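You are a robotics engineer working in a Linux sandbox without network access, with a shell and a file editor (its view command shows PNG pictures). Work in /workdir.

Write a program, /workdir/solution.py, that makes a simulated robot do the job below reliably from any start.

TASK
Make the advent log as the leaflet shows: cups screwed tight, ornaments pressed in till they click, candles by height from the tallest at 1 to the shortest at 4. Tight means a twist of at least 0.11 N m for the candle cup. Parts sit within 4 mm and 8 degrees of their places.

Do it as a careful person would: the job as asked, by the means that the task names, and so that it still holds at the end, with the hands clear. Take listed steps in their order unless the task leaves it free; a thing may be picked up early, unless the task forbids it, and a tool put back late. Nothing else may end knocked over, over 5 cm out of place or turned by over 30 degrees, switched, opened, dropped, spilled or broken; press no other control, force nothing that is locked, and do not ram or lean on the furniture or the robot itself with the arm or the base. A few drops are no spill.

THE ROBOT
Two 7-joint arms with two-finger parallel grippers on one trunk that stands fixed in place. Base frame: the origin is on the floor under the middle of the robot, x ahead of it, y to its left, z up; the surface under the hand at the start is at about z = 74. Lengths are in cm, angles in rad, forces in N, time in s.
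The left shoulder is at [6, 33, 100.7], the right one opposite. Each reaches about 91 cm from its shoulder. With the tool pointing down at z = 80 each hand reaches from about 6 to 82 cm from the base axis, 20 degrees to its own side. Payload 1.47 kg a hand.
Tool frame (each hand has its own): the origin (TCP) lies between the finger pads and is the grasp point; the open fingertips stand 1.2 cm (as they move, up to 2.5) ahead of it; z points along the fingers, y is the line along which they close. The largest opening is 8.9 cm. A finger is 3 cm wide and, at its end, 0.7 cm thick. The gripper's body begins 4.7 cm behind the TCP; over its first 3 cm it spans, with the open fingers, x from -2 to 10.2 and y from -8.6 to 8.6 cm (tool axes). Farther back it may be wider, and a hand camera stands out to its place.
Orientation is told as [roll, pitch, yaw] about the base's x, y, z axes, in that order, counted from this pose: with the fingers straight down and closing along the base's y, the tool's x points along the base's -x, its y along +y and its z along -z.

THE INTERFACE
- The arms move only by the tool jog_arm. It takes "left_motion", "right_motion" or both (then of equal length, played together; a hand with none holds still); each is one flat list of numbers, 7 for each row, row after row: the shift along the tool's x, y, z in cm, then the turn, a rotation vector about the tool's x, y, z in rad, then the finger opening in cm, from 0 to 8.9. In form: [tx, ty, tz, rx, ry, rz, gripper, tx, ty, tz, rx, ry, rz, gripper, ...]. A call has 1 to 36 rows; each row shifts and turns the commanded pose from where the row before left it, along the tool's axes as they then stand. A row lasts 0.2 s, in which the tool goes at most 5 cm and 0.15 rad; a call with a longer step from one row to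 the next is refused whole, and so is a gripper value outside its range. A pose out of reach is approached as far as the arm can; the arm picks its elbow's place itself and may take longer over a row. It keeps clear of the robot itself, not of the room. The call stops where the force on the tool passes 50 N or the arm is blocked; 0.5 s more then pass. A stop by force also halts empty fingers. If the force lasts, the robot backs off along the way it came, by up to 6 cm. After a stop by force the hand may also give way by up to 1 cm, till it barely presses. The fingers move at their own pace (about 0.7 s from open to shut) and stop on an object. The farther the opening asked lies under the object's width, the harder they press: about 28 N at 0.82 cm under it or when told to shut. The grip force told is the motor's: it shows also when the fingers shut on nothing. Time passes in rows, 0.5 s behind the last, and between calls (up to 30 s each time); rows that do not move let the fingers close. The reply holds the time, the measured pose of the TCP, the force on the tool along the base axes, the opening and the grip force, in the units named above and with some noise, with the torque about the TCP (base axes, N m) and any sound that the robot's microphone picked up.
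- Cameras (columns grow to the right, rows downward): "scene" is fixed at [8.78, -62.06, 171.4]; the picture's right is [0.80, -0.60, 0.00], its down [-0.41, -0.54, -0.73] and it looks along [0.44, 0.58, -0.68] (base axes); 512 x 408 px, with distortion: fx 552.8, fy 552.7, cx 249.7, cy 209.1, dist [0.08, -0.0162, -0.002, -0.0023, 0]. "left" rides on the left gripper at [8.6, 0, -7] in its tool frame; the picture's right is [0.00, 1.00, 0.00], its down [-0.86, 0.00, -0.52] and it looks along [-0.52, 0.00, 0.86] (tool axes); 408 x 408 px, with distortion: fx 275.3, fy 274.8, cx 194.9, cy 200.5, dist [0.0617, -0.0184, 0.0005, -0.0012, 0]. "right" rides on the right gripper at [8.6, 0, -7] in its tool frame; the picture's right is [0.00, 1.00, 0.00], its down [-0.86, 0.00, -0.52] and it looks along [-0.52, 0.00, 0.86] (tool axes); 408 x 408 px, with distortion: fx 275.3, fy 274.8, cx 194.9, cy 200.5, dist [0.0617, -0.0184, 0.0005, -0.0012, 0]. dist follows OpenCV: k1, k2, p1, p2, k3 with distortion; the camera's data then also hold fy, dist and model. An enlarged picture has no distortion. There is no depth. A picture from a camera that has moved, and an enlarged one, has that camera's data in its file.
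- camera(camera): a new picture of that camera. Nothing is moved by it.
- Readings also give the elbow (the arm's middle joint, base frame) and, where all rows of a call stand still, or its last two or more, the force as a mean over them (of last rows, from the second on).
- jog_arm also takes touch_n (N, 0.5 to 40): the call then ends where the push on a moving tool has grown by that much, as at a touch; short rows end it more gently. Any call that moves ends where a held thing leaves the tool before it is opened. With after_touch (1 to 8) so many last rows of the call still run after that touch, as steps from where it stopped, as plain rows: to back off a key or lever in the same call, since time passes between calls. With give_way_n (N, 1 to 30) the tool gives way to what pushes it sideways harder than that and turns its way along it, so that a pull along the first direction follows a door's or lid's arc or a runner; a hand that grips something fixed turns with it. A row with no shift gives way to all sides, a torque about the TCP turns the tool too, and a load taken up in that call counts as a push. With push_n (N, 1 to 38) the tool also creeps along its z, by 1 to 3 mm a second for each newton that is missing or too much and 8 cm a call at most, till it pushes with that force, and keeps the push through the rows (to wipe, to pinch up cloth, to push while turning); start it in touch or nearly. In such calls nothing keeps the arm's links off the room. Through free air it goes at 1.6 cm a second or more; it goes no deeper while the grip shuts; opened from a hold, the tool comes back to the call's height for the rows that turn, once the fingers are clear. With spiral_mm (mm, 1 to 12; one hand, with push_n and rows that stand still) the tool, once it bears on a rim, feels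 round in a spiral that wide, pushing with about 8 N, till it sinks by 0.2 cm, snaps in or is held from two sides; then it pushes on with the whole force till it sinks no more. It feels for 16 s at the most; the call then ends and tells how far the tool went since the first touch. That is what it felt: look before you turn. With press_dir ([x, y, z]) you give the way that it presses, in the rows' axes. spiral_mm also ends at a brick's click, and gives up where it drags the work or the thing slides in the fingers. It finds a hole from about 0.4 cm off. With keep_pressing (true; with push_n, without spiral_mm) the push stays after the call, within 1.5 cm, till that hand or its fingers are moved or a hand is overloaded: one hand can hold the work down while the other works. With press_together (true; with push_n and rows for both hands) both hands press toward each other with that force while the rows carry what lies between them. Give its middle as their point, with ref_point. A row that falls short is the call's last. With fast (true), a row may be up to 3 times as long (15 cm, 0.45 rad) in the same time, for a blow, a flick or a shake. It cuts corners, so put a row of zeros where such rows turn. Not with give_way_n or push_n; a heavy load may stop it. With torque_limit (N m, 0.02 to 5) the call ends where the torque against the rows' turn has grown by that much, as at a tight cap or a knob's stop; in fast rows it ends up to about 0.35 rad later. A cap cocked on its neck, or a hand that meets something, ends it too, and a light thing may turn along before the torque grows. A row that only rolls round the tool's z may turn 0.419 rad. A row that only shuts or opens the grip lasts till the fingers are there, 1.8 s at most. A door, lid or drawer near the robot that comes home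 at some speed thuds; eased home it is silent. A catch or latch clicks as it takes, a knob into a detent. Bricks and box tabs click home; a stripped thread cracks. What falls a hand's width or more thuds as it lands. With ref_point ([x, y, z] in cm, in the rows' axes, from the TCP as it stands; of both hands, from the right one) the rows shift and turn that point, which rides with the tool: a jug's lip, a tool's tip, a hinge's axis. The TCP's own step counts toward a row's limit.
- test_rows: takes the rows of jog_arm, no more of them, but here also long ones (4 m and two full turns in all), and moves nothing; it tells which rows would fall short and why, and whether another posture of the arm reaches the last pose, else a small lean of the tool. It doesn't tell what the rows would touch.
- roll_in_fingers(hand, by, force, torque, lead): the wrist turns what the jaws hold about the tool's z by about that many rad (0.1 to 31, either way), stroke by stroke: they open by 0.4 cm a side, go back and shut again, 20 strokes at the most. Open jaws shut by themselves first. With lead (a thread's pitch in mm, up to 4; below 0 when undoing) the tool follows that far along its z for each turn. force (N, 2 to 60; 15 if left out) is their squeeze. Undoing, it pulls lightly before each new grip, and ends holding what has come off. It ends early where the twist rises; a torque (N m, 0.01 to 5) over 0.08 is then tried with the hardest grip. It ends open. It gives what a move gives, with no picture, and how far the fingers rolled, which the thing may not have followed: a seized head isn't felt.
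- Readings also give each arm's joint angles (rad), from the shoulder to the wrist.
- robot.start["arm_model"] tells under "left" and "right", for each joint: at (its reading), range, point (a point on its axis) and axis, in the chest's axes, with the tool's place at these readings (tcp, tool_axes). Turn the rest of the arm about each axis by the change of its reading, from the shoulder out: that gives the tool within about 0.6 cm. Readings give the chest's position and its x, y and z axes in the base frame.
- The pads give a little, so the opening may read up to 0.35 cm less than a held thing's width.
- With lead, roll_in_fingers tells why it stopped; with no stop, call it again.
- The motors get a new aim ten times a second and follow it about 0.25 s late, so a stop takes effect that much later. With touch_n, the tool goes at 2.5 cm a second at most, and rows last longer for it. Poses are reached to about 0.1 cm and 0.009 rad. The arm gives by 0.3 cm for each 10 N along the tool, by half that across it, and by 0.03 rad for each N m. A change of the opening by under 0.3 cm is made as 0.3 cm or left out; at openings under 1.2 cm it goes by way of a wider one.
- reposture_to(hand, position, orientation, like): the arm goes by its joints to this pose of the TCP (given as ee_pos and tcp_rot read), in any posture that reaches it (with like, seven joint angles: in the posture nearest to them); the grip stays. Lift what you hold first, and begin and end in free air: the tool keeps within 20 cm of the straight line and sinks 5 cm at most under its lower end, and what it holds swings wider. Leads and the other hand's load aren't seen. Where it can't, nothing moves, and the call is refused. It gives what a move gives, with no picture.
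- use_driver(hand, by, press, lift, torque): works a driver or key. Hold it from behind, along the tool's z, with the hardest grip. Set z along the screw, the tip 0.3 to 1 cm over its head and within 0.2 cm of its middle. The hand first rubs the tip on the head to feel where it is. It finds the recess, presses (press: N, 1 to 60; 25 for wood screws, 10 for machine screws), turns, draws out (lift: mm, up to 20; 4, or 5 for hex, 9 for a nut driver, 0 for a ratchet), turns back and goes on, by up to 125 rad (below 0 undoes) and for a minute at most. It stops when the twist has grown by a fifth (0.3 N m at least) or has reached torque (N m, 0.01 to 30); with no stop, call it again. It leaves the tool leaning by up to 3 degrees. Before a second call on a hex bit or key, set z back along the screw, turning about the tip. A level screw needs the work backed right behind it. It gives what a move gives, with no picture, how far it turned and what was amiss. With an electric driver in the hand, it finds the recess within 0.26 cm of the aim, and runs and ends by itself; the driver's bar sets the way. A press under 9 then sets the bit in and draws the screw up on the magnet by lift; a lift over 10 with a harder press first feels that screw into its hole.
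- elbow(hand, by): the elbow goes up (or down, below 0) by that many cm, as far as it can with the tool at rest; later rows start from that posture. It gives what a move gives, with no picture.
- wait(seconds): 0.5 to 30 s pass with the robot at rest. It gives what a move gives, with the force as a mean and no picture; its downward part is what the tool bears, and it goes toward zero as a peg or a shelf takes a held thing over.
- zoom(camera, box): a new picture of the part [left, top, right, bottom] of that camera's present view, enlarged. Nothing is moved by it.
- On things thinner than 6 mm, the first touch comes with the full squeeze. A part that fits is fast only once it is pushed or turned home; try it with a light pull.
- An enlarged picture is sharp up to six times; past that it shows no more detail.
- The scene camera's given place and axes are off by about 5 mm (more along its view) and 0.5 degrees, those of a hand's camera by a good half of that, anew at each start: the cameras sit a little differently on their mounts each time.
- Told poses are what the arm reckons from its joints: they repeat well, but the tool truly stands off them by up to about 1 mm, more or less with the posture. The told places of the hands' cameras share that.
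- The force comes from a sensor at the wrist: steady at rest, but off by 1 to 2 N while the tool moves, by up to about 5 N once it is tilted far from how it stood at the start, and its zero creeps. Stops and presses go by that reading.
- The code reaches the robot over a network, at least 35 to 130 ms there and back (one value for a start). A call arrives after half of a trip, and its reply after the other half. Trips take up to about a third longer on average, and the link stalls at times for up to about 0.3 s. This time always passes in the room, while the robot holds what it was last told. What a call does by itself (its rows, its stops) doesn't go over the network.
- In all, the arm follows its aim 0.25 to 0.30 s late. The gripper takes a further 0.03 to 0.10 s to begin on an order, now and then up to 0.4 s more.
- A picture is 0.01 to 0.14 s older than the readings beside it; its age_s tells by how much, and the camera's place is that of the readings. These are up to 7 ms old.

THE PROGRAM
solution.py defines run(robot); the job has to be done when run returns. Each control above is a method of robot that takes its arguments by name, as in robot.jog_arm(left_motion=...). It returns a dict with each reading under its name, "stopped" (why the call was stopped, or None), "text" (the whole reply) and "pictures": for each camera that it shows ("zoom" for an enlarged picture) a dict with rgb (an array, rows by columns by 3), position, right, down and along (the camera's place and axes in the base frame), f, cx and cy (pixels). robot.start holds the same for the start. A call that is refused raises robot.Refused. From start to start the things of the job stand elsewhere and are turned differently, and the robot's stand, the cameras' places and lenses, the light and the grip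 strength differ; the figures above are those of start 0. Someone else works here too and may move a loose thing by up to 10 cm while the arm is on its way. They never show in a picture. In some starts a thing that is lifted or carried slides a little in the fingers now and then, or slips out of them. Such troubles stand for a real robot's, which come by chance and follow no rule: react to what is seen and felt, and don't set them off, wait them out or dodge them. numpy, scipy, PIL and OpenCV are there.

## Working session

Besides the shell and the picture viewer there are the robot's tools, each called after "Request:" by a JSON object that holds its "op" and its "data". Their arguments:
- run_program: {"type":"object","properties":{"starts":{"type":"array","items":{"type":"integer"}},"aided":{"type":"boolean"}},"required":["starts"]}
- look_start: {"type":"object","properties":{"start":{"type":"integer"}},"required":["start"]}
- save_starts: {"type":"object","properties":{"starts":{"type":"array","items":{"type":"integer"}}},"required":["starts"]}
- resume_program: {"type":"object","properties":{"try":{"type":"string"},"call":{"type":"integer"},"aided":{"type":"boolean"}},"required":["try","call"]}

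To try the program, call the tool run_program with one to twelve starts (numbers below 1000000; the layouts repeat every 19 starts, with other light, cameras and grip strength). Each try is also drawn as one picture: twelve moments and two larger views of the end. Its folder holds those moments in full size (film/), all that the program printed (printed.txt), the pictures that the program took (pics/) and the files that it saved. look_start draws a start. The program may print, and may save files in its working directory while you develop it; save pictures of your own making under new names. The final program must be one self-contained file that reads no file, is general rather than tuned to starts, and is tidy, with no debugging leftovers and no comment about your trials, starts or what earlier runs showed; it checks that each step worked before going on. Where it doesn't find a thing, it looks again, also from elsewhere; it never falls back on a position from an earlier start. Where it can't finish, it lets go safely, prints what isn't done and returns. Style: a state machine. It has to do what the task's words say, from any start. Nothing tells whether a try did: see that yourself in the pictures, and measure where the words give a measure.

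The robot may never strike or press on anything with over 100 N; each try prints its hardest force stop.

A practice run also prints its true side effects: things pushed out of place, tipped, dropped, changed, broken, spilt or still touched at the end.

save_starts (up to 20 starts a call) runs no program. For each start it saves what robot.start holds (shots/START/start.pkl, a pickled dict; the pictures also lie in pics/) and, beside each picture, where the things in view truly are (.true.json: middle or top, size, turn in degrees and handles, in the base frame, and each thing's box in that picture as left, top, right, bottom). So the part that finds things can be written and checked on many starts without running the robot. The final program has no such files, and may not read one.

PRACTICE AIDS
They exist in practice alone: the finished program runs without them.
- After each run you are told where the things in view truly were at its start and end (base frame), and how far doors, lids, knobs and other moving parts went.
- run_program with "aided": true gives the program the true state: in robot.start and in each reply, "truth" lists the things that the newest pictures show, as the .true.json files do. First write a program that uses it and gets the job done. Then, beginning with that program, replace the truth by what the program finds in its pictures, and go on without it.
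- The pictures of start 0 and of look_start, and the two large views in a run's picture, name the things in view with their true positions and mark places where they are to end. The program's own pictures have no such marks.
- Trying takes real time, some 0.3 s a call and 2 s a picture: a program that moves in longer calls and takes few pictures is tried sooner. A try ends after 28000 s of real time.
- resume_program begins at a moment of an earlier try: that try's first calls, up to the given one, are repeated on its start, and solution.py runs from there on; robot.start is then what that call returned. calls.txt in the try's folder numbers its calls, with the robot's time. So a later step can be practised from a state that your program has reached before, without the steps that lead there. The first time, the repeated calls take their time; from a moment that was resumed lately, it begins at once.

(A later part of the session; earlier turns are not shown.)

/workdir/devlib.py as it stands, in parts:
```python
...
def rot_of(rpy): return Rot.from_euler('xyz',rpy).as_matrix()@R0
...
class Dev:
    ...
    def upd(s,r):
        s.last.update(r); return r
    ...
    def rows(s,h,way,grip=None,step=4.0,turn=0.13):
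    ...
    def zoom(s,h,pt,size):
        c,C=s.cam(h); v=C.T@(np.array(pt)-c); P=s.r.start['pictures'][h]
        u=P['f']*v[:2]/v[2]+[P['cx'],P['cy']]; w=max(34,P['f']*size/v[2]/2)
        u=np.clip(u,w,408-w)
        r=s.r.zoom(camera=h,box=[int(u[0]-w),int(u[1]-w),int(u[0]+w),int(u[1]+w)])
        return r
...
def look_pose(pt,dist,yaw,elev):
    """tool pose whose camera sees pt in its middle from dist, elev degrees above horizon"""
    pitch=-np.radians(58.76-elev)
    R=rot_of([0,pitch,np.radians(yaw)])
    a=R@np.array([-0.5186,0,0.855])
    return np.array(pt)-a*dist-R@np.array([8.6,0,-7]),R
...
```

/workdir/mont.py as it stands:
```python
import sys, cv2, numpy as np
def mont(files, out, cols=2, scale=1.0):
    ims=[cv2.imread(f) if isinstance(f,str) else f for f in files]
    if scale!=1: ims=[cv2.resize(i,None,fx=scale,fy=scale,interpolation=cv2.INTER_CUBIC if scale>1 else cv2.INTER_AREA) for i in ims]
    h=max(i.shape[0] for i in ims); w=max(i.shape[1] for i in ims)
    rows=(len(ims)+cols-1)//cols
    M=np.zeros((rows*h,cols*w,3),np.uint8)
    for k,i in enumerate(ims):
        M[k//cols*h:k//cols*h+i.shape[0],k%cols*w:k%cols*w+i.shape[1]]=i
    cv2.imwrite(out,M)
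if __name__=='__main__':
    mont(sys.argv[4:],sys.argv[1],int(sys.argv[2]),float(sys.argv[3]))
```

Request:
{"op": "run_program", "data": {"starts": [0], "aided": true}}

```text
start 0: the program ran to its end; ended at 170 s after 77 calls; force stops 0; side effects: none; picture: runs/005_start0/film.png
truly, at the start (base frame, cm): log slice middle [66.1, 6.5, 76.6], turned -88.0 degrees; tallest candle middle [71.6, 31.5, 80.6], turned 86.0 degrees; tall candle middle [71.2, 25.6, 79.4], turned 86.0 degrees; short candle middle [76.9, 33.9, 77.7], turned -1.0 degrees; shortest candle middle [65.1, 32.0, 76.9], turned 86.0 degrees; candle cup middle [57.9, 41.0, 77.0], turned 76.0 degrees; candle cup middle [58.6, 24.2, 77.0], turned -83.0 degrees; candle cup middle [72.7, -10.5, 77.0], turned 92.0 degrees; candle cup middle [76.2, -24.9, 77.0], turned -107.0 degrees; frosted cone middle [59.7, -11.0, 77.2], turned -88.0 degrees; frosted cone middle [66.6, -22.7, 77.2], turned -88.0 degrees; wooden toadstool middle [66.2, -10.7, 76.8], turned -88.0 degrees; wooden toadstool middle [60.2, -23.0, 76.8], turned -88.0 degrees; star pick middle [72.9, -16.5, 79.9], turned -88.0 degrees; two-hook tree half middle [70.3, -69.9, 85.0], turned -90.0 degrees
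truly, at the end (base frame, cm): log slice middle [66.1, 6.5, 76.6], turned -88.0 degrees; tallest candle middle [71.6, 31.5, 80.6], turned 86.0 degrees; tall candle middle [71.2, 25.6, 79.4], turned 86.0 degrees; short candle middle [76.9, 33.9, 77.7], turned -1.0 degrees; shortest candle middle [65.1, 32.0, 76.9], turned 86.0 degrees; candle cup middle [57.9, 41.0, 77.0], turned 76.0 degrees; candle cup middle [58.6, 24.2, 77.0], turned -83.0 degrees; candle cup middle [61.6, 1.6, 79.9], turned 102.0 degrees; candle cup middle [76.3, -24.9, 77.0], turned -107.0 degrees; frosted cone middle [58.3, 6.2, 80.2], turned -86.0 degrees; frosted cone middle [66.7, -22.7, 77.2], turned -88.0 degrees; wooden toadstool middle [66.5, -1.2, 80.3], turned -86.0 degrees; wooden toadstool middle [60.2, -23.0, 76.8], turned -88.0 degrees; star pick middle [72.9, -16.5, 79.9], turned -88.0 degrees; pick board middle [66.4, -16.7, 74.8], turned -88.0 degrees; advent log leaflet middle [93.2, 2.5, 87.3], turned -91.0 degrees
ar along as the tool got
    ["stopped in row 9 (right hand): the force on the tool changed by as much as was asked; the commanded pose now lies on the row's line, as far along as the tool got"]
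   truth [([58.3, 6.3, 81.2], -87.0, 1), ([66.7, -22.7, 77.2], -88.0, 0)]
push8 t 133.9 [58.37, 6.26, 82.74] [-0.004, -0.005, 1.569] F [-4.0, -2.9, 8.8] T [-0.17, 0.15, 0.0] w 2.88 27.8 stop None
    []
push15 t 135.9 [58.32, 6.24, 81.73] [-0.005, -0.007, 1.569] F [-2.7, -1.7, 7.1] T [-0.08, 0.03, 0.0] w 2.84 27.6 stop None
    []
push25 t 137.7 [58.29, 6.39, 81.01] [-0.005, -0.009, 1.569] F [-11.4, -6.9, 20.9] T [-0.15, 0.23, -0.05] w 2.84 27.8 stop None
    ['heard: snap']
   truth [([58.3, 6.2, 80.2], -86.0, 1), ([66.7, -22.7, 77.2], -88.0, 0)]
   truth [([58.3, 6.2, 80.2], -86.0, 0), ([66.7, -22.7, 77.2], -88.0, 0)]
grip t 149.2 [66.25, -10.72, 79.48] [0.0, -0.002, 1.571] F [0.3, 0.0, 0.0] T [-0.02, 0.02, 0.0] w 3.28 27.7 stop None
    []
lift t 150.8 [66.2, -10.77, 81.47] [0.0, -0.002, 1.571] F [0.2, 0.3, -0.1] T [-0.05, 0.02, 0.0] w 3.28 27.7 stop None
    []
above t 158.4 [66.3, -1.26, 84.45] [0.0, 0.003, 1.571] F [0.0, 0.2, -0.4] T [-0.04, -0.01, 0.0] w 3.28 27.8 stop None
   truth [([66.3, -1.3, 81.8], -88.0, 1), ([60.2, -23.0, 76.8], -88.0, 0)]
STOP stopped in row 11 (right hand): the force on the tool changed by as much as was asked; the commanded pose now lies on the row's line, as far along as the tool got
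touch t 161.2 [66.41, -1.26, 83.28] [0.0, 0.001, 1.573] F [0.8, 0.2, 0.3] T [-0.02, -0.06, 0.01] w 3.28 27.7 stop stopped in row 11 (right hand): the force on the tool changed by as much as was asked; the commanded pose now lies on the row's line, as far along as the tool got
    ["stopped in row 11 (right hand): the force on the tool changed by as much as was asked; the commanded pose now lies on the row's line, as far along as the tool got"]
   truth [([66.4, -1.3, 80.6], -88.0, 1), ([60.2, -23.0, 76.8], -88.0, 0)]
push8 t 163.1 [66.4, -1.19, 83.12] [-0.005, 0.002, 1.571] F [-0.1, -0.9, 7.0] T [-0.11, -0.01, 0.0] w 3.28 28.1 stop None
    []
push15 t 164.9 [66.5, -1.08, 82.8] [-0.007, -0.002, 1.573] F [-2.4, -1.2, 13.5] T [-0.08, 0.1, 0.0] w 3.28 27.7 stop None
    []
push25 t 166.7 [66.71, -0.97, 82.13] [-0.023, -0.007, 1.573] F [-1.4, -0.8, 19.8] T [-0.08, -0.08, -0.01] w 3.21 27.6 stop None
    []
   truth [([66.6, -1.1, 80.2], -85.0, 8), ([60.2, -23.0, 76.8], -88.0, 0)]
   truth [([66.5, -1.2, 80.3], -86.0, 5), ([60.2, -23.0, 76.8], -88.0, 0)]
```

```bash
cd /workdir; cat runs/005*/printed.txt | cut -c1-500|head -42; python3 mont.py v/a.png 6 0.65 $(ls runs/005*/pics/*zoom.png)
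```

```text
 t 4.4 [45.14, 8.11, 88.69] [-0.005, -0.768, -0.349] F [-0.4, -0.4, -0.3] T [0.04, -0.12, 0.06] w 8.88 0.0 stop None
grip t 15.6 [72.76, -10.44, 78.48] [-0.002, -0.002, 1.567] F [-0.1, 0.4, -0.4] T [-0.05, 0.01, 0.0] w 2.88 27.8 stop None
    []
lift t 17.0 [72.74, -10.51, 80.44] [0.0, -0.002, 1.567] F [0.1, 0.3, -1.1] T [-0.04, 0.01, 0.0] w 2.88 28.1 stop None
    []
above t 23.1 [61.63, 1.62, 83.01] [0.0, 0.0, 1.567] F [0.3, 0.1, -0.9] T [0.0, 0.02, 0.0] w 2.88 27.9 stop None
   truth [([57.9, 41.0, 77.0], 76.0, 0), ([58.6, 24.2, 77.0], -83.0, 0), ([61.6, 1.6, 81.5], 92.0, 1), ([76.3, -24.9, 77.0], -107.0, 0)]
STOP stopped in row 9 (right hand): the force on the tool changed by as much as was asked; the commanded pose now lies on the row's line, as far along as the tool got
touch t 25.4 [61.57, 1.62, 82.0] [0.002, 0.0, 1.567] F [0.0, 0.5, -1.1] T [-0.04, 0.02, 0.01] w 2.88 27.7 stop stopped in row 9 (right hand): the force on the tool changed by as much as was asked; the commanded pose now lies on the row's line, as far along as the tool got
    ["stopped in row 9 (right hand): the force on the tool changed by as much as was asked; the commanded pose now lies on the row's line, as far along as the tool got"]
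   truth [([57.9, 41.0, 77.0], 76.0, 0), ([58.6, 24.2, 77.0], -83.0, 0), ([61.6, 1.6, 80.5], 92.0, 1), ([76.3, -24.9, 77.0], -107.0, 0)]
push t 27.1 [61.54, 1.62, 81.65] [0.002, 0.0, 1.569] F [-4.1, -1.4, 4.8] T [-0.04, 0.04, 0.0] w 2.88 27.5 stop None
    []
   truth [([57.9, 41.0, 77.0], 76.0, 0), ([58.6, 24.2, 77.0], -83.0, 0), ([61.6, 1.6, 80.2], 93.0, 0), ([76.3, -24.9, 77.0], -107.0, 0)]
roll t 75.6 [61.58, 1.55, 81.53] [0.002, 0.0, 2.128] F [0.3, 0.1, -0.3] T [-0.02, 0.05, 0.0] w 4.35 0.1 stop None
    ['fingers rolled: 12.008', 'strokes: 5']
   truth [([57.9, 41.0, 77.0], 76.0, 0), ([58.6, 24.2, 77.0], -83.0, 0), ([61.6, 1.6, 80.0], 126.0, 0), ([76.3, -24.9, 77.0], -107.0, 0)]
roll t 111.8 [61.55, 1.55, 81.43] [0.0, 0.003, 2.586] F [0.1, 0.2, -0.3] T [-0.04, 0.02, 0.0] w 4.33 0.1 stop the twist at the wrist rose to the torque asked for
    ['fingers rolled: 6.754', 'strokes: 4', 'stopped: the twist at the wrist rose to the torque asked for']
   truth [([57.9, 41.0, 77.0], 76.0, 0), ([58.6, 24.2, 77.0], -83.0, 0), ([61.6, 1.6, 79.9], 102.0, 0), ([76.3, -24.9, 77.0], -107.0, 0)]
grip t 122.5 [59.75, -11.01, 78.89] [-0.003, -0.002, 1.573] F [-0.1, 0.1, 0.1] T [-0.06, -0.05, 0.0] w 2.88 27.8 stop None
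    []
lift t 124.1 [59.71, -11.01, 80.95] [-0.003, -0.002, 1.573] F [-0.1, 0.2, -0.6] T [-0.04, -0.02, 0.0] w 2.88 28.3 stop None
    []
above t 129.6 [58.34, 6.15, 83.77] [-0.004, -0.005, 1.569] F [0.0, 0.2, -0.3] T [-0.04, 0.0, 0.0] w 2.88 27.7 stop None
   truth [([58.3, 6.2, 82.1], -87.0, 1), ([66.7, -22.7, 77.2], -88.0, 0)]
STOP stopped in row 9 (right hand): the force on the tool changed by as much as was asked; the commanded pose now lies on the row's line, as far along as the tool got
touch t 132.1 [58.28, 6.23, 82.77] [-0.004, -0.005, 1.569] F [0.0, 0.1, -0.1] T [-0.03, -0.01, 0.01] w 2.88 27.8 stop stopped in row 9 (right hand): the force on the tool changed by as much as was asked; the commanded pose now lies on the row's line, as far along as the tool got
    ["stopped in row 9 (right hand): the force on the tool changed by as much as was asked; the commanded pose now lies on the row's line, as far along as the tool got"]
   truth [([58.3, 6.3, 81.2], -87.0, 1), ([66.7, -22.7, 77.2], -88.0, 0)]
push8 t 133.9 [58.37, 6.26, 82.74] [-0.004, -0.005, 1.569] F [-4.0, -2.9, 8.8] T [-0.17, 0.15, 0.0] w 2.88 27.8 stop None
    []
push15 t 135.9 [58.32, 6.24, 81.73] [-0.005, -0.007, 1.569] F [-2.7, -1.7, 7.1] T [-0.08, 0.03, 0.0] w 2.84 27.6 stop None
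    []
push25 t 137.7 [58.29, 6.39, 81.01] [-0.005, -0.009, 1.569] F [-11.4, -6.9, 20.9] T [-0.15, 0.23, -0.05] w 2.84 27.8 stop None
    ['heard: snap']
   truth [([58.3, 6.2, 80.2], -86.0, 1), ([66.7, -22.7, 77.2], -88.0, 0)]
   truth [([58.3, 6.2, 80.2], -86.0, 0), ([66.7, -22.7, 77.2], -88.0, 0)]
grip t 149.2 [66.25, -10.72, 79.48] [0.0, -0.002, 1.571] F [0.3, 0.0, 0.0] T [-0.02, 0.02, 0.0] w 3.28 27.7 stop None
    []
lift t 150.8 [66.2, -10.77, 81.47] [0.0, -0.002, 1.571] F [0.2, 0.3, -0.1] T [-0.05, 0.02, 0.0] w 3.28 27.7 stop None
    []
```

View /workdir/v/a.png

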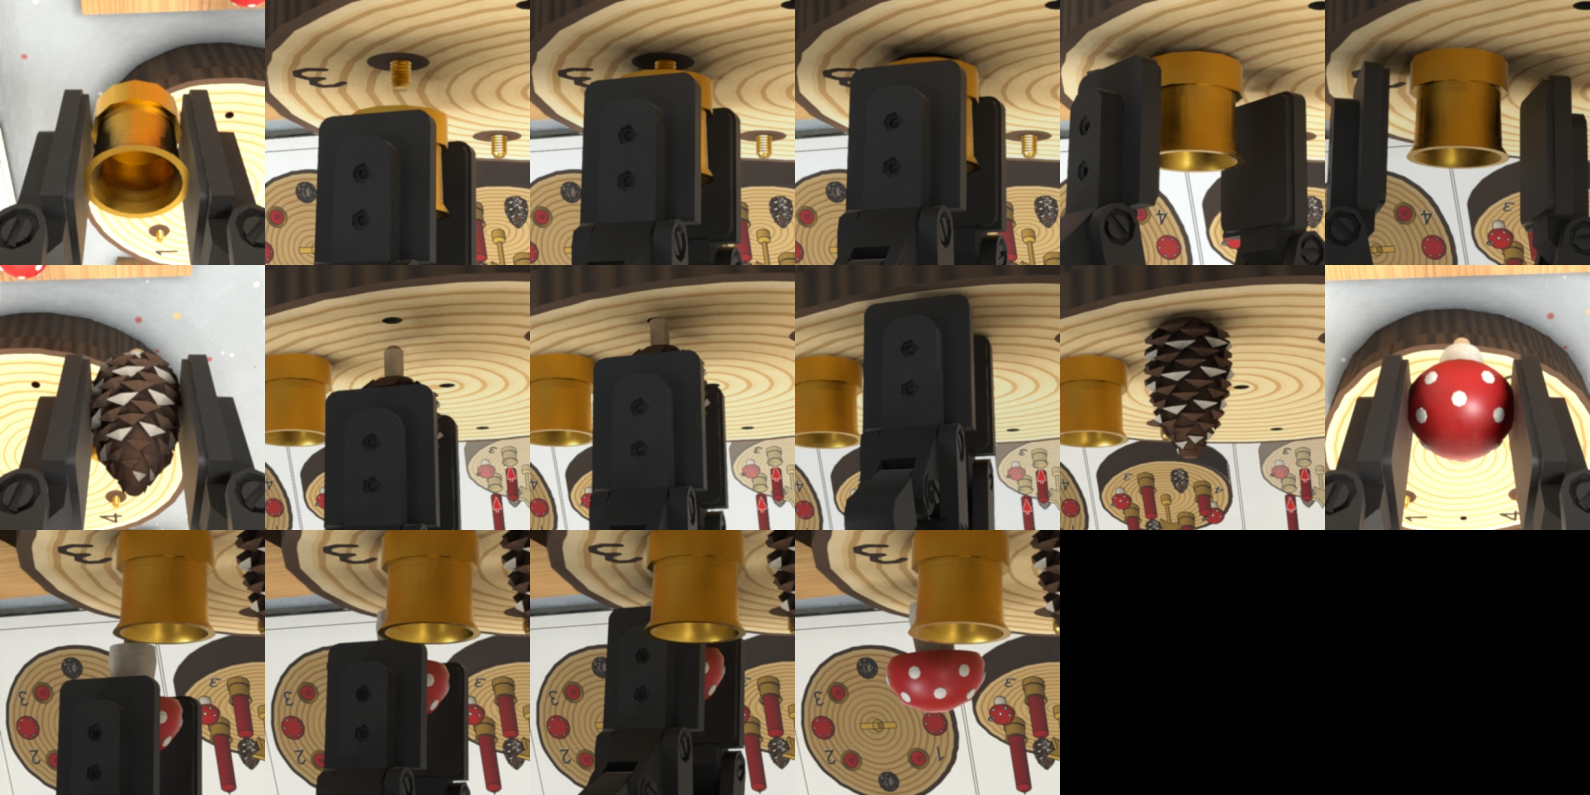

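```bash
cd /workdir
cat > exp.py <<'E'
def both(d,pr,pl):
    rr=[];ll=[]
    for h,(p,yaw,pitch),out in (('right',pr,rr),('left',pl,ll)):
        p0,R=d.pose(h); y0=getattr(d,'yaw'+h,0); n=3
        out+=d.rows(h,[(p0+(np.array(p)-p0)*(i+1)/n,rot_of([0,np.radians(pitch),np.radians(y0+(yaw-y0)*(i+1)/n)])) for i in range(n)],step=4.9,turn=0.148)
        setattr(d,'yaw'+h,yaw)
    n=max(len(rr),len(ll))+1; z=[0,0,0,0,0,0,8.9]
    rr+=[z]*(n-len(rr)); ll+=[z]*(n-len(ll))
    r=d.upd(d.r.jog_arm(right_motion=[float(x) for q in rr for x in q],left_motion=[float(x) for q in ll for x in q]))
    if r['stopped']: print(r['stopped'])
def run(robot):
    d=Dev(robot); out=[]
    def grab(h,r,tag):
        P=dict(list(r['pictures'].values())[0]); P['hand']=h; P['tag']=tag
        P['pos']=d.last[h+'_ee_pos']; P['rot']=d.last[h+'_tcp_rot']; P['w']=d.last[h+'_width']; P['q']=d.last[h+'_joint angles']
        P['truth']=r.get('truth'); out.append(P); return P
    def pose(pt,dist,yaw,el): return look_pose(pt,dist,yaw,el)[0],yaw,el-58.76
    L=None
    for k,(yaw,el,dist,y) in enumerate(((15,62,42,22),(90,68,40,24))):
        both(d,pose([62,-y,74],dist,yaw,el),pose([62,y,74],dist,-yaw,el))
        for h in ('right','left'):
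            P=grab(h,robot.camera(camera=h),('wide',k))
            for t in P['truth']:
                if 'log slice' in t['name']: L=np.array(t['centre'][:2]+[78.5])
                if t['name'].split()[-1] in ('candle','cup','cone','toadstool','pick') and (t['centre'][1]>0)==(h=='left'):
                    grab(h,d.zoom(h,t['centre'],max(t['size'])*1.15+3),('part',k,t['name'],t['centre']))
    home={'right':pose([62,-24,74],40,90,68),'left':pose([62,24,74],40,-90,68)}
    for h,s in (('right',1),('left',-1)):
        for k,(yaw,dist,el) in enumerate(((100,28,59),(45,24,45))):
            q=pose(L,dist,s*yaw,el)
            both(d,q if h=='right' else home['right'],q if h=='left' else home['left'])
            grab(h,d.zoom(h,L,23),('log',k))
            if k==0:
                P=grab(h,robot.camera(camera=h),('wide',2))
                for t in P['truth']:
                    if t['name'].split()[-1] in ('cup','cone','toadstool','pick') and (t['centre'][1]>0)!=(h=='left'):
                        grab(h,d.zoom(h,t['centre'],max(t['size'])*1.15+3),('part',2,t['name'],t['centre']))
    grab('left',d.zoom('left',[90,L[1]-8,82],30),('leaflet',))
    pickle.dump(out,open('views.pkl','wb'))
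E
cat devlib.py exp.py > solution.py; df -h /workdir | tail -1
```

```text
/dev/vda        252G  1.4G   80G   2% /
```

Request:
{"op": "run_program", "data": {"starts": [1,9,12,17], "aided": true}}

```text
start 1: the program ran to its end; ended at 15 s after 52 calls; force stops 0; side effects: none; picture: runs/006_start1/film.png
truly, at the start (base frame, cm): log slice middle [59.8, -7.0, 76.6], turned -90.0 degrees; tallest candle middle [69.2, 16.5, 80.6], turned 74.0 degrees; tall candle middle [67.5, 10.8, 79.4], turned 74.0 degrees; short candle middle [70.9, 22.3, 78.1], turned 74.0 degrees; shortest candle middle [63.0, 18.4, 76.9], turned 74.0 degrees; candle cup middle [61.8, 23.4, 77.0], turned -88.0 degrees; candle cup middle [47.9, 13.6, 75.4], turned -107.0 degrees; candle cup middle [71.1, -24.2, 75.4], turned -100.0 degrees; candle cup middle [68.6, -37.6, 77.0], turned 124.0 degrees; frosted cone middle [52.5, -20.2, 75.5], turned -41.0 degrees; frosted cone middle [59.0, -38.1, 77.2], turned -83.0 degrees; wooden toadstool middle [57.5, -26.2, 76.8], turned -83.0 degrees; wooden toadstool middle [52.5, -38.9, 76.8], turned -83.0 degrees; star pick middle [64.7, -31.4, 79.9], turned -83.0 degrees; candle board middle [63.0, 18.4, 74.8], turned -106.0 degrees; pick board middle [58.3, -32.2, 74.8], turned -83.0 degrees
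truly, at the end (base frame, cm): log slice middle [59.8, -7.0, 76.6], turned -90.0 degrees; tallest candle middle [69.2, 16.5, 80.6], turned 74.0 degrees; tall candle middle [67.5, 10.8, 79.4], turned 74.0 degrees; short candle middle [70.9, 22.3, 78.1], turned 74.0 degrees; shortest candle middle [63.0, 18.4, 76.9], turned 74.0 degrees; candle cup middle [61.8, 23.4, 77.0], turned -88.0 degrees; candle cup middle [47.9, 13.6, 75.4], turned -107.0 degrees; candle cup middle [71.1, -24.2, 75.4], turned -100.0 degrees; candle cup middle [68.6, -37.6, 77.0], turned 124.0 degrees; frosted cone middle [52.5, -20.2, 75.5], turned -41.0 degrees; frosted cone middle [59.0, -38.1, 77.2], turned -83.0 degrees; wooden toadstool middle [57.5, -26.2, 76.8], turned -83.0 degrees; wooden toadstool middle [52.5, -38.9, 76.8], turned -83.0 degrees; star pick middle [64.7, -31.4, 79.9], turned -83.0 degrees; candle board middle [63.0, 18.4, 74.8], turned -106.0 degrees; pick board middle [58.3, -32.2, 74.8], turned -83.0 degrees
stopped in row 6 (left hand): the arm was blocked (forearm on something outside); the commanded pose is now the measured one

start 9: the program ran to its end; ended at 13 s after 52 calls; force stops 0; side effects: none; picture: runs/006_start9/film.png
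truly, at the start (base frame, cm): log slice middle [65.3, 5.0, 76.6], turned -88.0 degrees; tallest candle middle [72.6, 27.6, 80.6], turned 88.0 degrees; tall candle middle [72.4, 21.6, 79.4], turned 88.0 degrees; short candle middle [72.8, 33.6, 78.1], turned 88.0 degrees; shortest candle middle [66.1, 27.8, 76.9], turned 88.0 degrees; candle cup middle [64.5, 34.5, 77.0], turned -47.0 degrees; candle cup middle [53.1, 26.2, 75.4], turned 60.0 degrees; candle cup middle [72.9, -14.5, 77.0], turned 85.0 degrees; candle cup middle [74.0, -28.9, 77.0], turned -80.0 degrees; frosted cone middle [67.2, -8.3, 75.6], turned 11.0 degrees; frosted cone middle [82.5, -22.8, 75.5], turned -9.0 degrees; wooden toadstool middle [54.4, -11.9, 75.7], turned 163.0 degrees; wooden toadstool middle [58.9, -25.3, 76.8], turned -95.0 degrees; star pick middle [72.4, -20.4, 79.9], turned -95.0 degrees; two-hook tree half middle [70.3, -74.9, 85.0], turned -90.0 degrees; candle board middle [66.1, 27.8, 74.8], turned -92.0 degrees
truly, at the end (base frame, cm): log slice middle [65.3, 5.0, 76.6], turned -88.0 degrees; tallest candle middle [72.6, 27.6, 80.6], turned 88.0 degrees; tall candle middle [72.4, 21.6, 79.4], turned 88.0 degrees; short candle middle [72.8, 33.6, 78.1], turned 88.0 degrees; shortest candle middle [66.1, 27.8, 76.9], turned 88.0 degrees; candle cup middle [64.5, 34.5, 77.0], turned -47.0 degrees; candle cup middle [53.1, 26.2, 75.4], turned 60.0 degrees; candle cup middle [72.9, -14.5, 77.0], turned 85.0 degrees; candle cup middle [74.0, -28.9, 77.0], turned -80.0 degrees; frosted cone middle [67.2, -8.3, 75.6], turned 11.0 degrees; frosted cone middle [82.5, -22.8, 75.5], turned -9.0 degrees; wooden toadstool middle [54.4, -11.9, 75.7], turned 163.0 degrees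; wooden toadstool middle [58.9, -25.3, 76.8], turned -95.0 degrees; star pick middle [72.4, -20.4, 79.9], turned -95.0 degrees; pick board middle [65.9, -19.9, 74.8], turned -95.0 degrees; candle board middle [66.1, 27.8, 74.8], turned -92.0 degrees

start 12: the program ran to its end; ended at 12 s after 52 calls; force stops 0; side effects: none; picture: runs/006_start12/film.png
truly, at the start (base frame, cm): log slice middle [63.0, -1.6, 76.6], turned -88.0 degrees; tallest candle middle [66.4, 22.0, 80.6], turned 89.0 degrees; tall candle middle [66.3, 16.0, 79.4], turned 89.0 degrees; short candle middle [71.2, 31.1, 77.7], turned 159.0 degrees; shortest candle middle [59.9, 22.1, 76.9], turned 89.0 degrees; candle cup middle [55.0, 24.8, 77.0], turned -54.0 degrees; candle cup middle [51.2, 14.1, 77.0], turned 44.0 degrees; candle cup middle [70.5, -17.2, 77.0], turned 8.0 degrees; candle cup middle [72.1, -35.6, 75.4], turned -9.0 degrees; frosted cone middle [54.3, -20.0, 77.2], turned -90.0 degrees; frosted cone middle [64.7, -38.4, 75.4], turned -82.0 degrees; wooden toadstool middle [60.8, -20.0, 76.8], turned -90.0 degrees; wooden toadstool middle [54.3, -32.0, 76.8], turned -90.0 degrees; star pick middle [66.5, -15.5, 75.7], turned 55.0 degrees; candle board middle [59.9, 22.1, 74.8], turned -91.0 degrees; pick board middle [60.8, -26.0, 74.8], turned -90.0 degrees
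truly, at the end (base frame, cm): log slice middle [63.0, -1.6, 76.6], turned -88.0 degrees; tallest candle middle [66.4, 22.0, 80.6], turned 89.0 degrees; tall candle middle [66.3, 16.0, 79.4], turned 89.0 degrees; short candle middle [71.2, 31.1, 77.7], turned 159.0 degrees; shortest candle middle [59.9, 22.1, 76.9], turned 89.0 degrees; candle cup middle [55.0, 24.8, 77.0], turned -54.0 degrees; candle cup middle [51.2, 14.1, 77.0], turned 44.0 degrees; candle cup middle [70.5, -17.2, 77.0], turned 8.0 degrees; candle cup middle [72.1, -35.6, 75.4], turned -9.0 degrees; frosted cone middle [54.3, -20.0, 77.2], turned -90.0 degrees; frosted cone middle [64.7, -38.4, 75.4], turned -82.0 degrees; wooden toadstool middle [60.8, -20.0, 76.8], turned -90.0 degrees; wooden toadstool middle [54.3, -32.0, 76.8], turned -90.0 degrees; star pick middle [66.5, -15.5, 75.7], turned 55.0 degrees; pick board middle [60.8, -26.0, 74.8], turned -90.0 degrees; candle board middle [59.9, 22.1, 74.8], turned -91.0 degrees

start 17: the program ran to its end; ended at 11 s after 52 calls; force stops 0; side effects: none; picture: runs/006_start17/film.png
truly, at the start (base frame, cm): log slice middle [68.7, 3.2, 76.6], turned -88.0 degrees; tallest candle middle [73.5, 27.7, 80.6], turned 93.0 degrees; tall candle middle [73.8, 21.7, 79.4], turned 93.0 degrees; short candle middle [73.2, 33.7, 78.1], turned 93.0 degrees; shortest candle middle [67.0, 27.4, 76.9], turned 93.0 degrees; candle cup middle [61.6, 34.3, 77.0], turned -61.0 degrees; candle cup middle [61.3, 23.2, 77.0], turned 173.0 degrees; candle cup middle [80.4, -16.4, 75.4], turned -77.0 degrees; candle cup middle [68.0, -22.1, 77.0], turned 100.0 degrees; frosted cone middle [51.0, -13.2, 75.4], turned 176.0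 degrees; frosted cone middle [65.8, -27.0, 77.2], turned -90.0 degrees; wooden toadstool middle [51.8, -17.6, 76.3], turned 152.0 degrees; wooden toadstool middle [61.0, -32.4, 75.7], turned -18.0 degrees; star pick middle [72.3, -21.0, 79.9], turned -90.0 degrees; two-hook tree half middle [70.3, -74.9, 85.0], turned -90.0 degrees; candle board middle [67.0, 27.4, 74.8], turned -87.0 degrees
truly, at the end (base frame, cm): log slice middle [68.7, 3.2, 76.6], turned -88.0 degrees; tallest candle middle [73.5, 27.7, 80.6], turned 93.0 degrees; tall candle middle [73.8, 21.7, 79.4], turned 93.0 degrees; short candle middle [73.2, 33.7, 78.1], turned 93.0 degrees; shortest candle middle [67.0, 27.4, 76.9], turned 93.0 degrees; candle cup middle [61.6, 34.3, 77.0], turned -61.0 degrees; candle cup middle [61.3, 23.2, 77.0], turned 173.0 degrees; candle cup middle [80.4, -16.4, 75.4], turned -77.0 degrees; candle cup middle [68.0, -22.1, 77.0], turned 100.0 degrees; frosted cone middle [51.0, -13.2, 75.4], turned 176.0 degrees; frosted cone middle [65.8, -27.0, 77.2], turned -90.0 degrees; wooden toadstool middle [51.8, -17.6, 76.3], turned 152.0 degrees; wooden toadstool middle [61.0, -32.4, 75.7], turned -18.0 degrees; star pick middle [72.3, -21.0, 79.9], turned -90.0 degrees; pick board middle [65.8, -21.0, 74.8], turned -90.0 degrees; candle board middle [67.0, 27.4, 74.8], turned -87.0 degrees
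```

```bash
cd /workdir; ls -l --time-style=full-iso runs/*/views.pkl
```

```text
-rw-r--r-- 1 agent agent  9002470 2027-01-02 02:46:19.962830178 +0000 runs/004_start0/views.pkl
-rw-r--r-- 1 agent agent  8038845 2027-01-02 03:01:57.659410397 +0000 runs/005_start0/views.pkl
-rw-r--r-- 1 agent agent 23099168 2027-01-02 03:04:32.502876260 +0000 runs/006_start1/views.pkl
-rw-r--r-- 1 agent agent 23099168 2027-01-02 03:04:29.618876138 +0000 runs/006_start12/views.pkl
-rw-r--r-- 1 agent agent 23099168 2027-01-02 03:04:37.354876465 +0000 runs/006_start17/views.pkl
-rw-r--r-- 1 agent agent 23099168 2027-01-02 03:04:30.774876187 +0000 runs/006_start9/views.pkl
```

```bash
cd /workdir
python3 - <<'E'
import pickle,numpy as np
for s in (1,12):
    V=pickle.load(open(f'runs/006_start{s}/views.pkl','rb'))
    st=pickle.load(open(f'shots/{s}/start.pkl','rb')); print(st['left_joint angles'],st['left_elbow'])
    for v in V:
        if v['tag'][0] in('wide','log') and v['hand']=='left': print(v['tag'],v['pos'],v['rot'],v['q'])
E
grep jog runs/006_start1/calls.txt; python3 - <<'E'
import pickle,sys
sys.path.insert(0,'/workdir')
from mont import mont
ims=[]
for s in (1,9):
    V=pickle.load(open(f'/workdir/runs/006_start{s}/views.pkl','rb'))
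    ims+=[v['rgb'][...,::-1] for v in V if v['tag'][0]=='wide' and v['tag'][1]<2]
mont(ims,'/workdir/v/a.png',4)
E
```

```text
[0.429, 0.002, 0.077, 1.873, 0.0, 1.267, -2.635] [10.59, 30.39, 130.0]
('wide', 0) [49.89, 19.36, 103.14] [0.0, 0.058, -0.164] [-1.122, 0.618, 1.773, 1.833, -0.574, 1.52, -2.543]
('wide', 1) [55.62, 25.15, 103.05] [0.0, 0.159, -0.885] [-0.616, 1.431, 2.194, 1.491, -1.442, 2.356, -3.063]
('log', 0) [55.66, 25.24, 103.05] [0.0, 0.159, -0.885] [-0.552, 1.513, 2.297, 1.487, -1.552, 2.457, -3.056]
('wide', 2) [55.66, 25.24, 103.05] [0.0, 0.159, -0.885] [-0.552, 1.513, 2.297, 1.487, -1.552, 2.457, -3.056]
('log', 1) [55.61, 25.16, 102.97] [-0.007, 0.154, -0.895] [-0.553, 1.518, 2.299, 1.491, -1.548, 2.452, -3.063]
[0.695, -0.208, -0.229, 2.1, -0.049, 1.244, -2.655] [6.01, 34.61, 130.4]
('wide', 0) [50.95, 25.02, 103.66] [-0.002, 0.058, -0.265] [1.672, -0.213, -1.379, 1.859, -0.209, 1.386, -3.058]
('wide', 1) [55.79, 27.92, 103.23] [0.002, 0.16, -0.841] [2.553, -1.532, -0.817, 1.491, -1.578, 2.485, -3.061]
('log', 0) [55.8, 27.92, 103.23] [0.002, 0.16, -0.841] [2.553, -1.532, -0.817, 1.491, -1.578, 2.485, -3.061]
('wide', 2) [55.8, 27.92, 103.23] [0.002, 0.16, -0.841] [2.553, -1.532, -0.817, 1.491, -1.578, 2.485, -3.061]
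('log', 1) [55.77, 27.86, 103.1] [0.002, 0.159, -0.841] [2.569, -1.552, -0.794, 1.496, -1.6, 2.506, -3.058]
1 3.5 s jog_arm
17 7.5 s jog_arm
33 10.4 s jog_arm
38 11.6 s jog_arm
40 12.6 s jog_arm
50 14.4 s jog_arm
```

View /workdir/v/a.png

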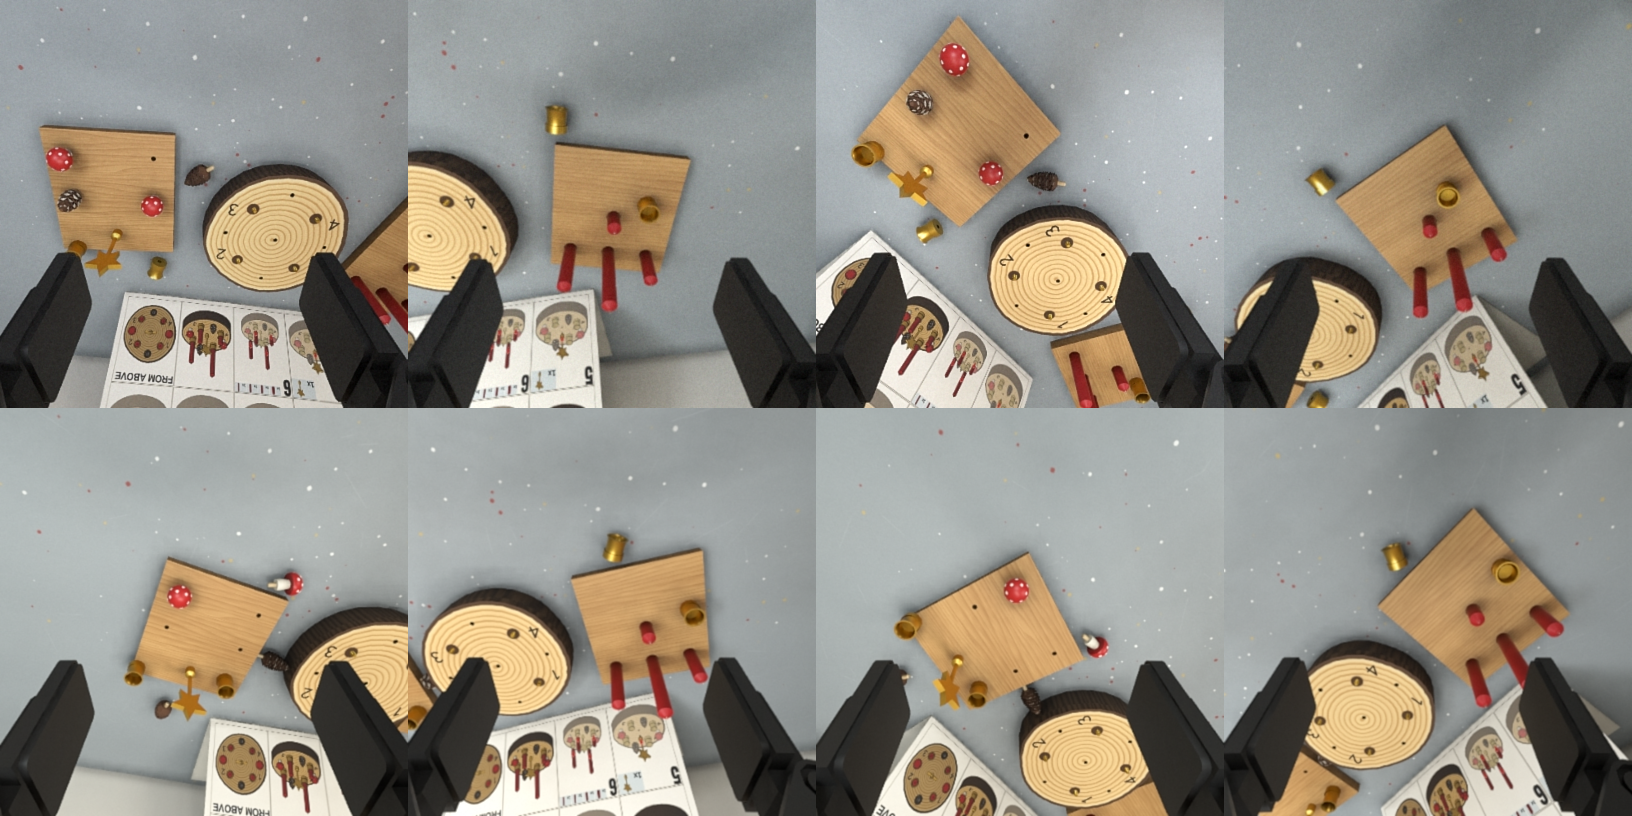

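View /workdir/runs/006_start1/film.png

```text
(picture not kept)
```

```bash
cd /workdir
mkdir -p src; cat > kin.py <<'E'
import numpy as np
from scipy.spatial.transform import Rotation as Rot
class Kin:
    def __init__(s,start,h):
        m=start['arm_model'][h]; A=np.array(start['chest axes']).T; o=np.array(start['chest position'])
        s.at=np.array(m['at']); s.pts=np.array(m['point'])@A.T+o; s.ax=np.array(m['axis'])@A.T
        s.ax/=np.linalg.norm(s.ax,axis=1)[:,None]
        s.tcp=A@m['tcp']+o; s.R=A@np.array(m['tool_axes']).T; s.lim=np.array(m['range']); s.side=1 if h=='left' else -1
    def fk(s,q):
        q=np.atleast_2d(q); n=len(q); R=np.tile(np.eye(3),(n,1,1)); t=np.zeros((n,3)); P=[];A=[]
        for i in range(7):
            P.append(R@s.pts[i]+t); A.append(R@s.ax[i])
            R=R@Rot.from_rotvec(np.outer(q[:,i]-s.at[i],s.ax[i])).as_matrix(); t=P[-1]-R@s.pts[i]
        return R@s.tcp+t,R@s.R,np.stack(P,1),np.stack(A,1)
    def jac(s,q):
        p,R,P,A=s.fk(q); return p,R,np.concatenate([np.cross(A,p[:,None]-P),A],2).transpose(0,2,1)
    def ik(s,p,R,q0=None):
        if q0 is None:
            d=np.arctan2(p[1]-33*s.side,p[0]-6); q0=np.array([-s.side*d,0.5,0,1.5,0,1.2,0.]); 
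            q0[6]=0
        q=np.array(q0,float)[None]; W=np.array([1,1,1,20,20,20.])
        for it in range(60):
            a,B,J=s.jac(q); e=np.r_[p-a[0],Rot.from_matrix(R@B[0].T).as_rotvec()]*W; J=J[0]*W[:,None]; J[:,2]=0
            dq=J.T@np.linalg.solve(J@J.T+np.eye(6)*1,e); q[0]+=dq*min(1,0.5/max(1e-9,abs(dq).max()))
            q[0,6]=(q[0,6]+np.pi)%(2*np.pi)-np.pi
        return q[0],np.linalg.norm(e)
E
python3 - <<'E'
import pickle,numpy as np
from kin import *; from devlib import *
np.set_printoptions(precision=3,suppress=True,linewidth=150)
st=pickle.load(open('shots/0/start.pkl','rb'))
V=pickle.load(open('runs/004_start0/views.pkl','rb'))
for h in ('left','right'):
    K=Kin(st,h)
    p,R,P,A=K.fk(np.zeros(7)); print(P[0],A[0],p,R)
    for v in V[::4]:
        p,R,_,_=K.fk(np.array(v[h+'_q'])); print(h,p[0]-v[h+'_pos'],Rot.from_matrix(R[0].T@rot_of(v[h+'_rot'])).as_rotvec())
    print(K.ik(np.array([60,0,90]),rot_of([0,0,-K.side*1.57])))
E
```

```text
[[  5.987  32.982 100.71 ]
 [  5.987  32.982 100.71 ]
 [  5.985  32.988 130.007]
 [ 11.24   32.987 130.013]
 [  3.488  32.974 164.261]
 [  3.488  32.974 164.261]
 [ -4.11   32.972 173.964]] [[ 0.     0.    -1.   ]
 [-0.     1.     0.   ]
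 [ 0.    -0.    -1.   ]
 [-0.001  1.     0.   ]
 [ 0.     0.    -1.   ]
 [-0.     1.     0.   ]
 [ 0.     0.    -1.   ]] [[ -4.107  32.964 188.944]] [[[-1.  0. -0.]
  [-0. -1. -0.]
  [-0. -0.  1.]]]
left [-0.004  0.007  0.052] [0.002 0.    0.   ]
left [-0.012 -0.033 -0.033] [-0.001  0.     0.   ]
left [0.016 0.098 0.003] [0.002 0.    0.003]
left [0.017 0.001 0.097] [0.002 0.    0.   ]
left [ 0.    -0.006  0.012] [0.001 0.    0.002]
(array([0.549, 0.617, 0.   , 1.373, 0.   , 1.151, 2.12 ]), np.float64(3.470065615137167e-14))
[[  6.013 -33.018 100.71 ]
 [  6.013 -33.018 100.71 ]
 [  6.017 -33.017 130.01 ]
 [ 11.259 -33.013 130.006]
 [  3.503 -33.02  164.263]
 [  3.503 -33.02  164.263]
 [ -4.087 -33.025 173.962]] [[ 0.  0.  1.]
 [-0.  1.  0.]
 [-0.  0.  1.]
 [-0.  1.  0.]
 [-0. -0.  1.]
 [-0.  1.  0.]
 [-0. -0.  1.]] [[ -4.082 -33.028 188.942]] [[[-1.  0. -0.]
  [-0. -1. -0.]
  [-0. -0.  1.]]]
right [-0.037  0.064  0.016] [0.    0.001 0.001]
right [-0.023  0.006  0.018] [0.001 0.    0.001]
right [-0.037 -0.047 -0.014] [-0.     0.001 -0.   ]
right [0.007 0.016 0.026] [ 0.002 -0.    -0.   ]
right [-0.047  0.024 -0.04 ] [-0.    -0.001  0.002]
(array([ 0.549,  0.618,  0.   ,  1.373, -0.   ,  1.151,  2.12 ]), np.float64(2.496486376787502e-14))
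```

Request:
{"op": "save_starts", "data": {"starts": [19,38,57,76,95,114,133,152]}}

```text
shots/19: start.pkl, pics/000_scene.true.json, pics/000_right.true.json, pics/000_left.true.json
shots/38: start.pkl, pics/000_scene.true.json, pics/000_right.true.json, pics/000_left.true.json
shots/57: start.pkl, pics/000_scene.true.json, pics/000_right.true.json, pics/000_left.true.json
shots/76: start.pkl, pics/000_scene.true.json, pics/000_right.true.json, pics/000_left.true.json
shots/95: start.pkl, pics/000_scene.true.json, pics/000_right.true.json, pics/000_left.true.json
shots/114: start.pkl, pics/000_scene.true.json, pics/000_right.true.json, pics/000_left.true.json
shots/133: start.pkl, pics/000_scene.true.json, pics/000_right.true.json, pics/000_left.true.json
shots/152: start.pkl, pics/000_scene.true.json, pics/000_right.true.json, pics/000_left.true.json
```

```bash
cd /workdir; python3 - <<'E'
import json,pickle
for s in (0,19, 38, 57, 76, 95, 114, 133, 152):
    st=pickle.load(open(f'shots/{s}/start.pkl','rb'))
    T=json.load(open(f'shots/{s}/pics/000_scene.true.json'))['things']
    print(s,st['left_ee_pos'],st['right_ee_pos'],st['pictures']['scene']['position'],st['pictures']['left']['f'],[(t['centre'],t['yaw']) for t in T if t['name'] in ('log slice','star pick')])
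E
```

```text
0 [25.5, 54.98, 103.23] [37.75, -57.38, 108.01] [  8.78 -62.06 171.4 ] 275.3 [([66.1, 6.5, 76.6], -88.0), ([72.9, -16.5, 79.9], -88.0)]
19 [44.95, 27.09, 104.52] [43.73, -15.23, 105.65] [  7.62 -82.31 219.24] 275.3 [([66.1, 6.5, 76.6], -88.0), ([72.9, -16.5, 79.9], -88.0)]
38 [42.22, 19.12, 107.83] [46.98, -64.4, 99.93] [ 11.31 -76.85 202.59] 275.3 [([66.1, 6.5, 76.6], -88.0), ([72.9, -16.5, 79.9], -88.0)]
57 [55.73, 32.23, 103.13] [37.77, -57.37, 106.94] [ 32.32 -78.16 159.63] 275.3 [([66.1, 6.5, 76.6], -88.0), ([72.9, -16.5, 79.9], -88.0)]
76 [25.48, 54.99, 101.61] [46.96, -64.44, 103.36] [ 16.52 -60.46 182.75] 275.3 [([66.1, 6.5, 76.6], -88.0), ([72.9, -16.5, 79.9], -88.0)]
95 [25.39, 54.97, 108.5] [36.21, -15.06, 110.14] [  6.74 -84.27 167.66] 275.3 [([66.1, 6.5, 76.6], -88.0), ([72.9, -16.5, 79.9], -88.0)]
114 [25.49, 54.99, 104.32] [46.97, -64.43, 102.01] [  2.21  49.17 176.89] 275.3 [([66.1, 6.5, 76.6], -88.0), ([72.9, -16.5, 79.9], -88.0)]
133 [41.99, 19.5, 107.47] [43.04, -16.84, 105.17] [ 26.82  37.81 208.61] 275.3 [([66.1, 6.5, 76.6], -88.0), ([72.9, -16.5, 79.9], -88.0)]
152 [41.35, 20.87, 107.82] [42.71, -17.85, 108.04] [ 38.84 -44.94 160.93] 275.3 [([66.1, 6.5, 76.6], -88.0), ([72.9, -16.5, 79.9], -88.0)]
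```

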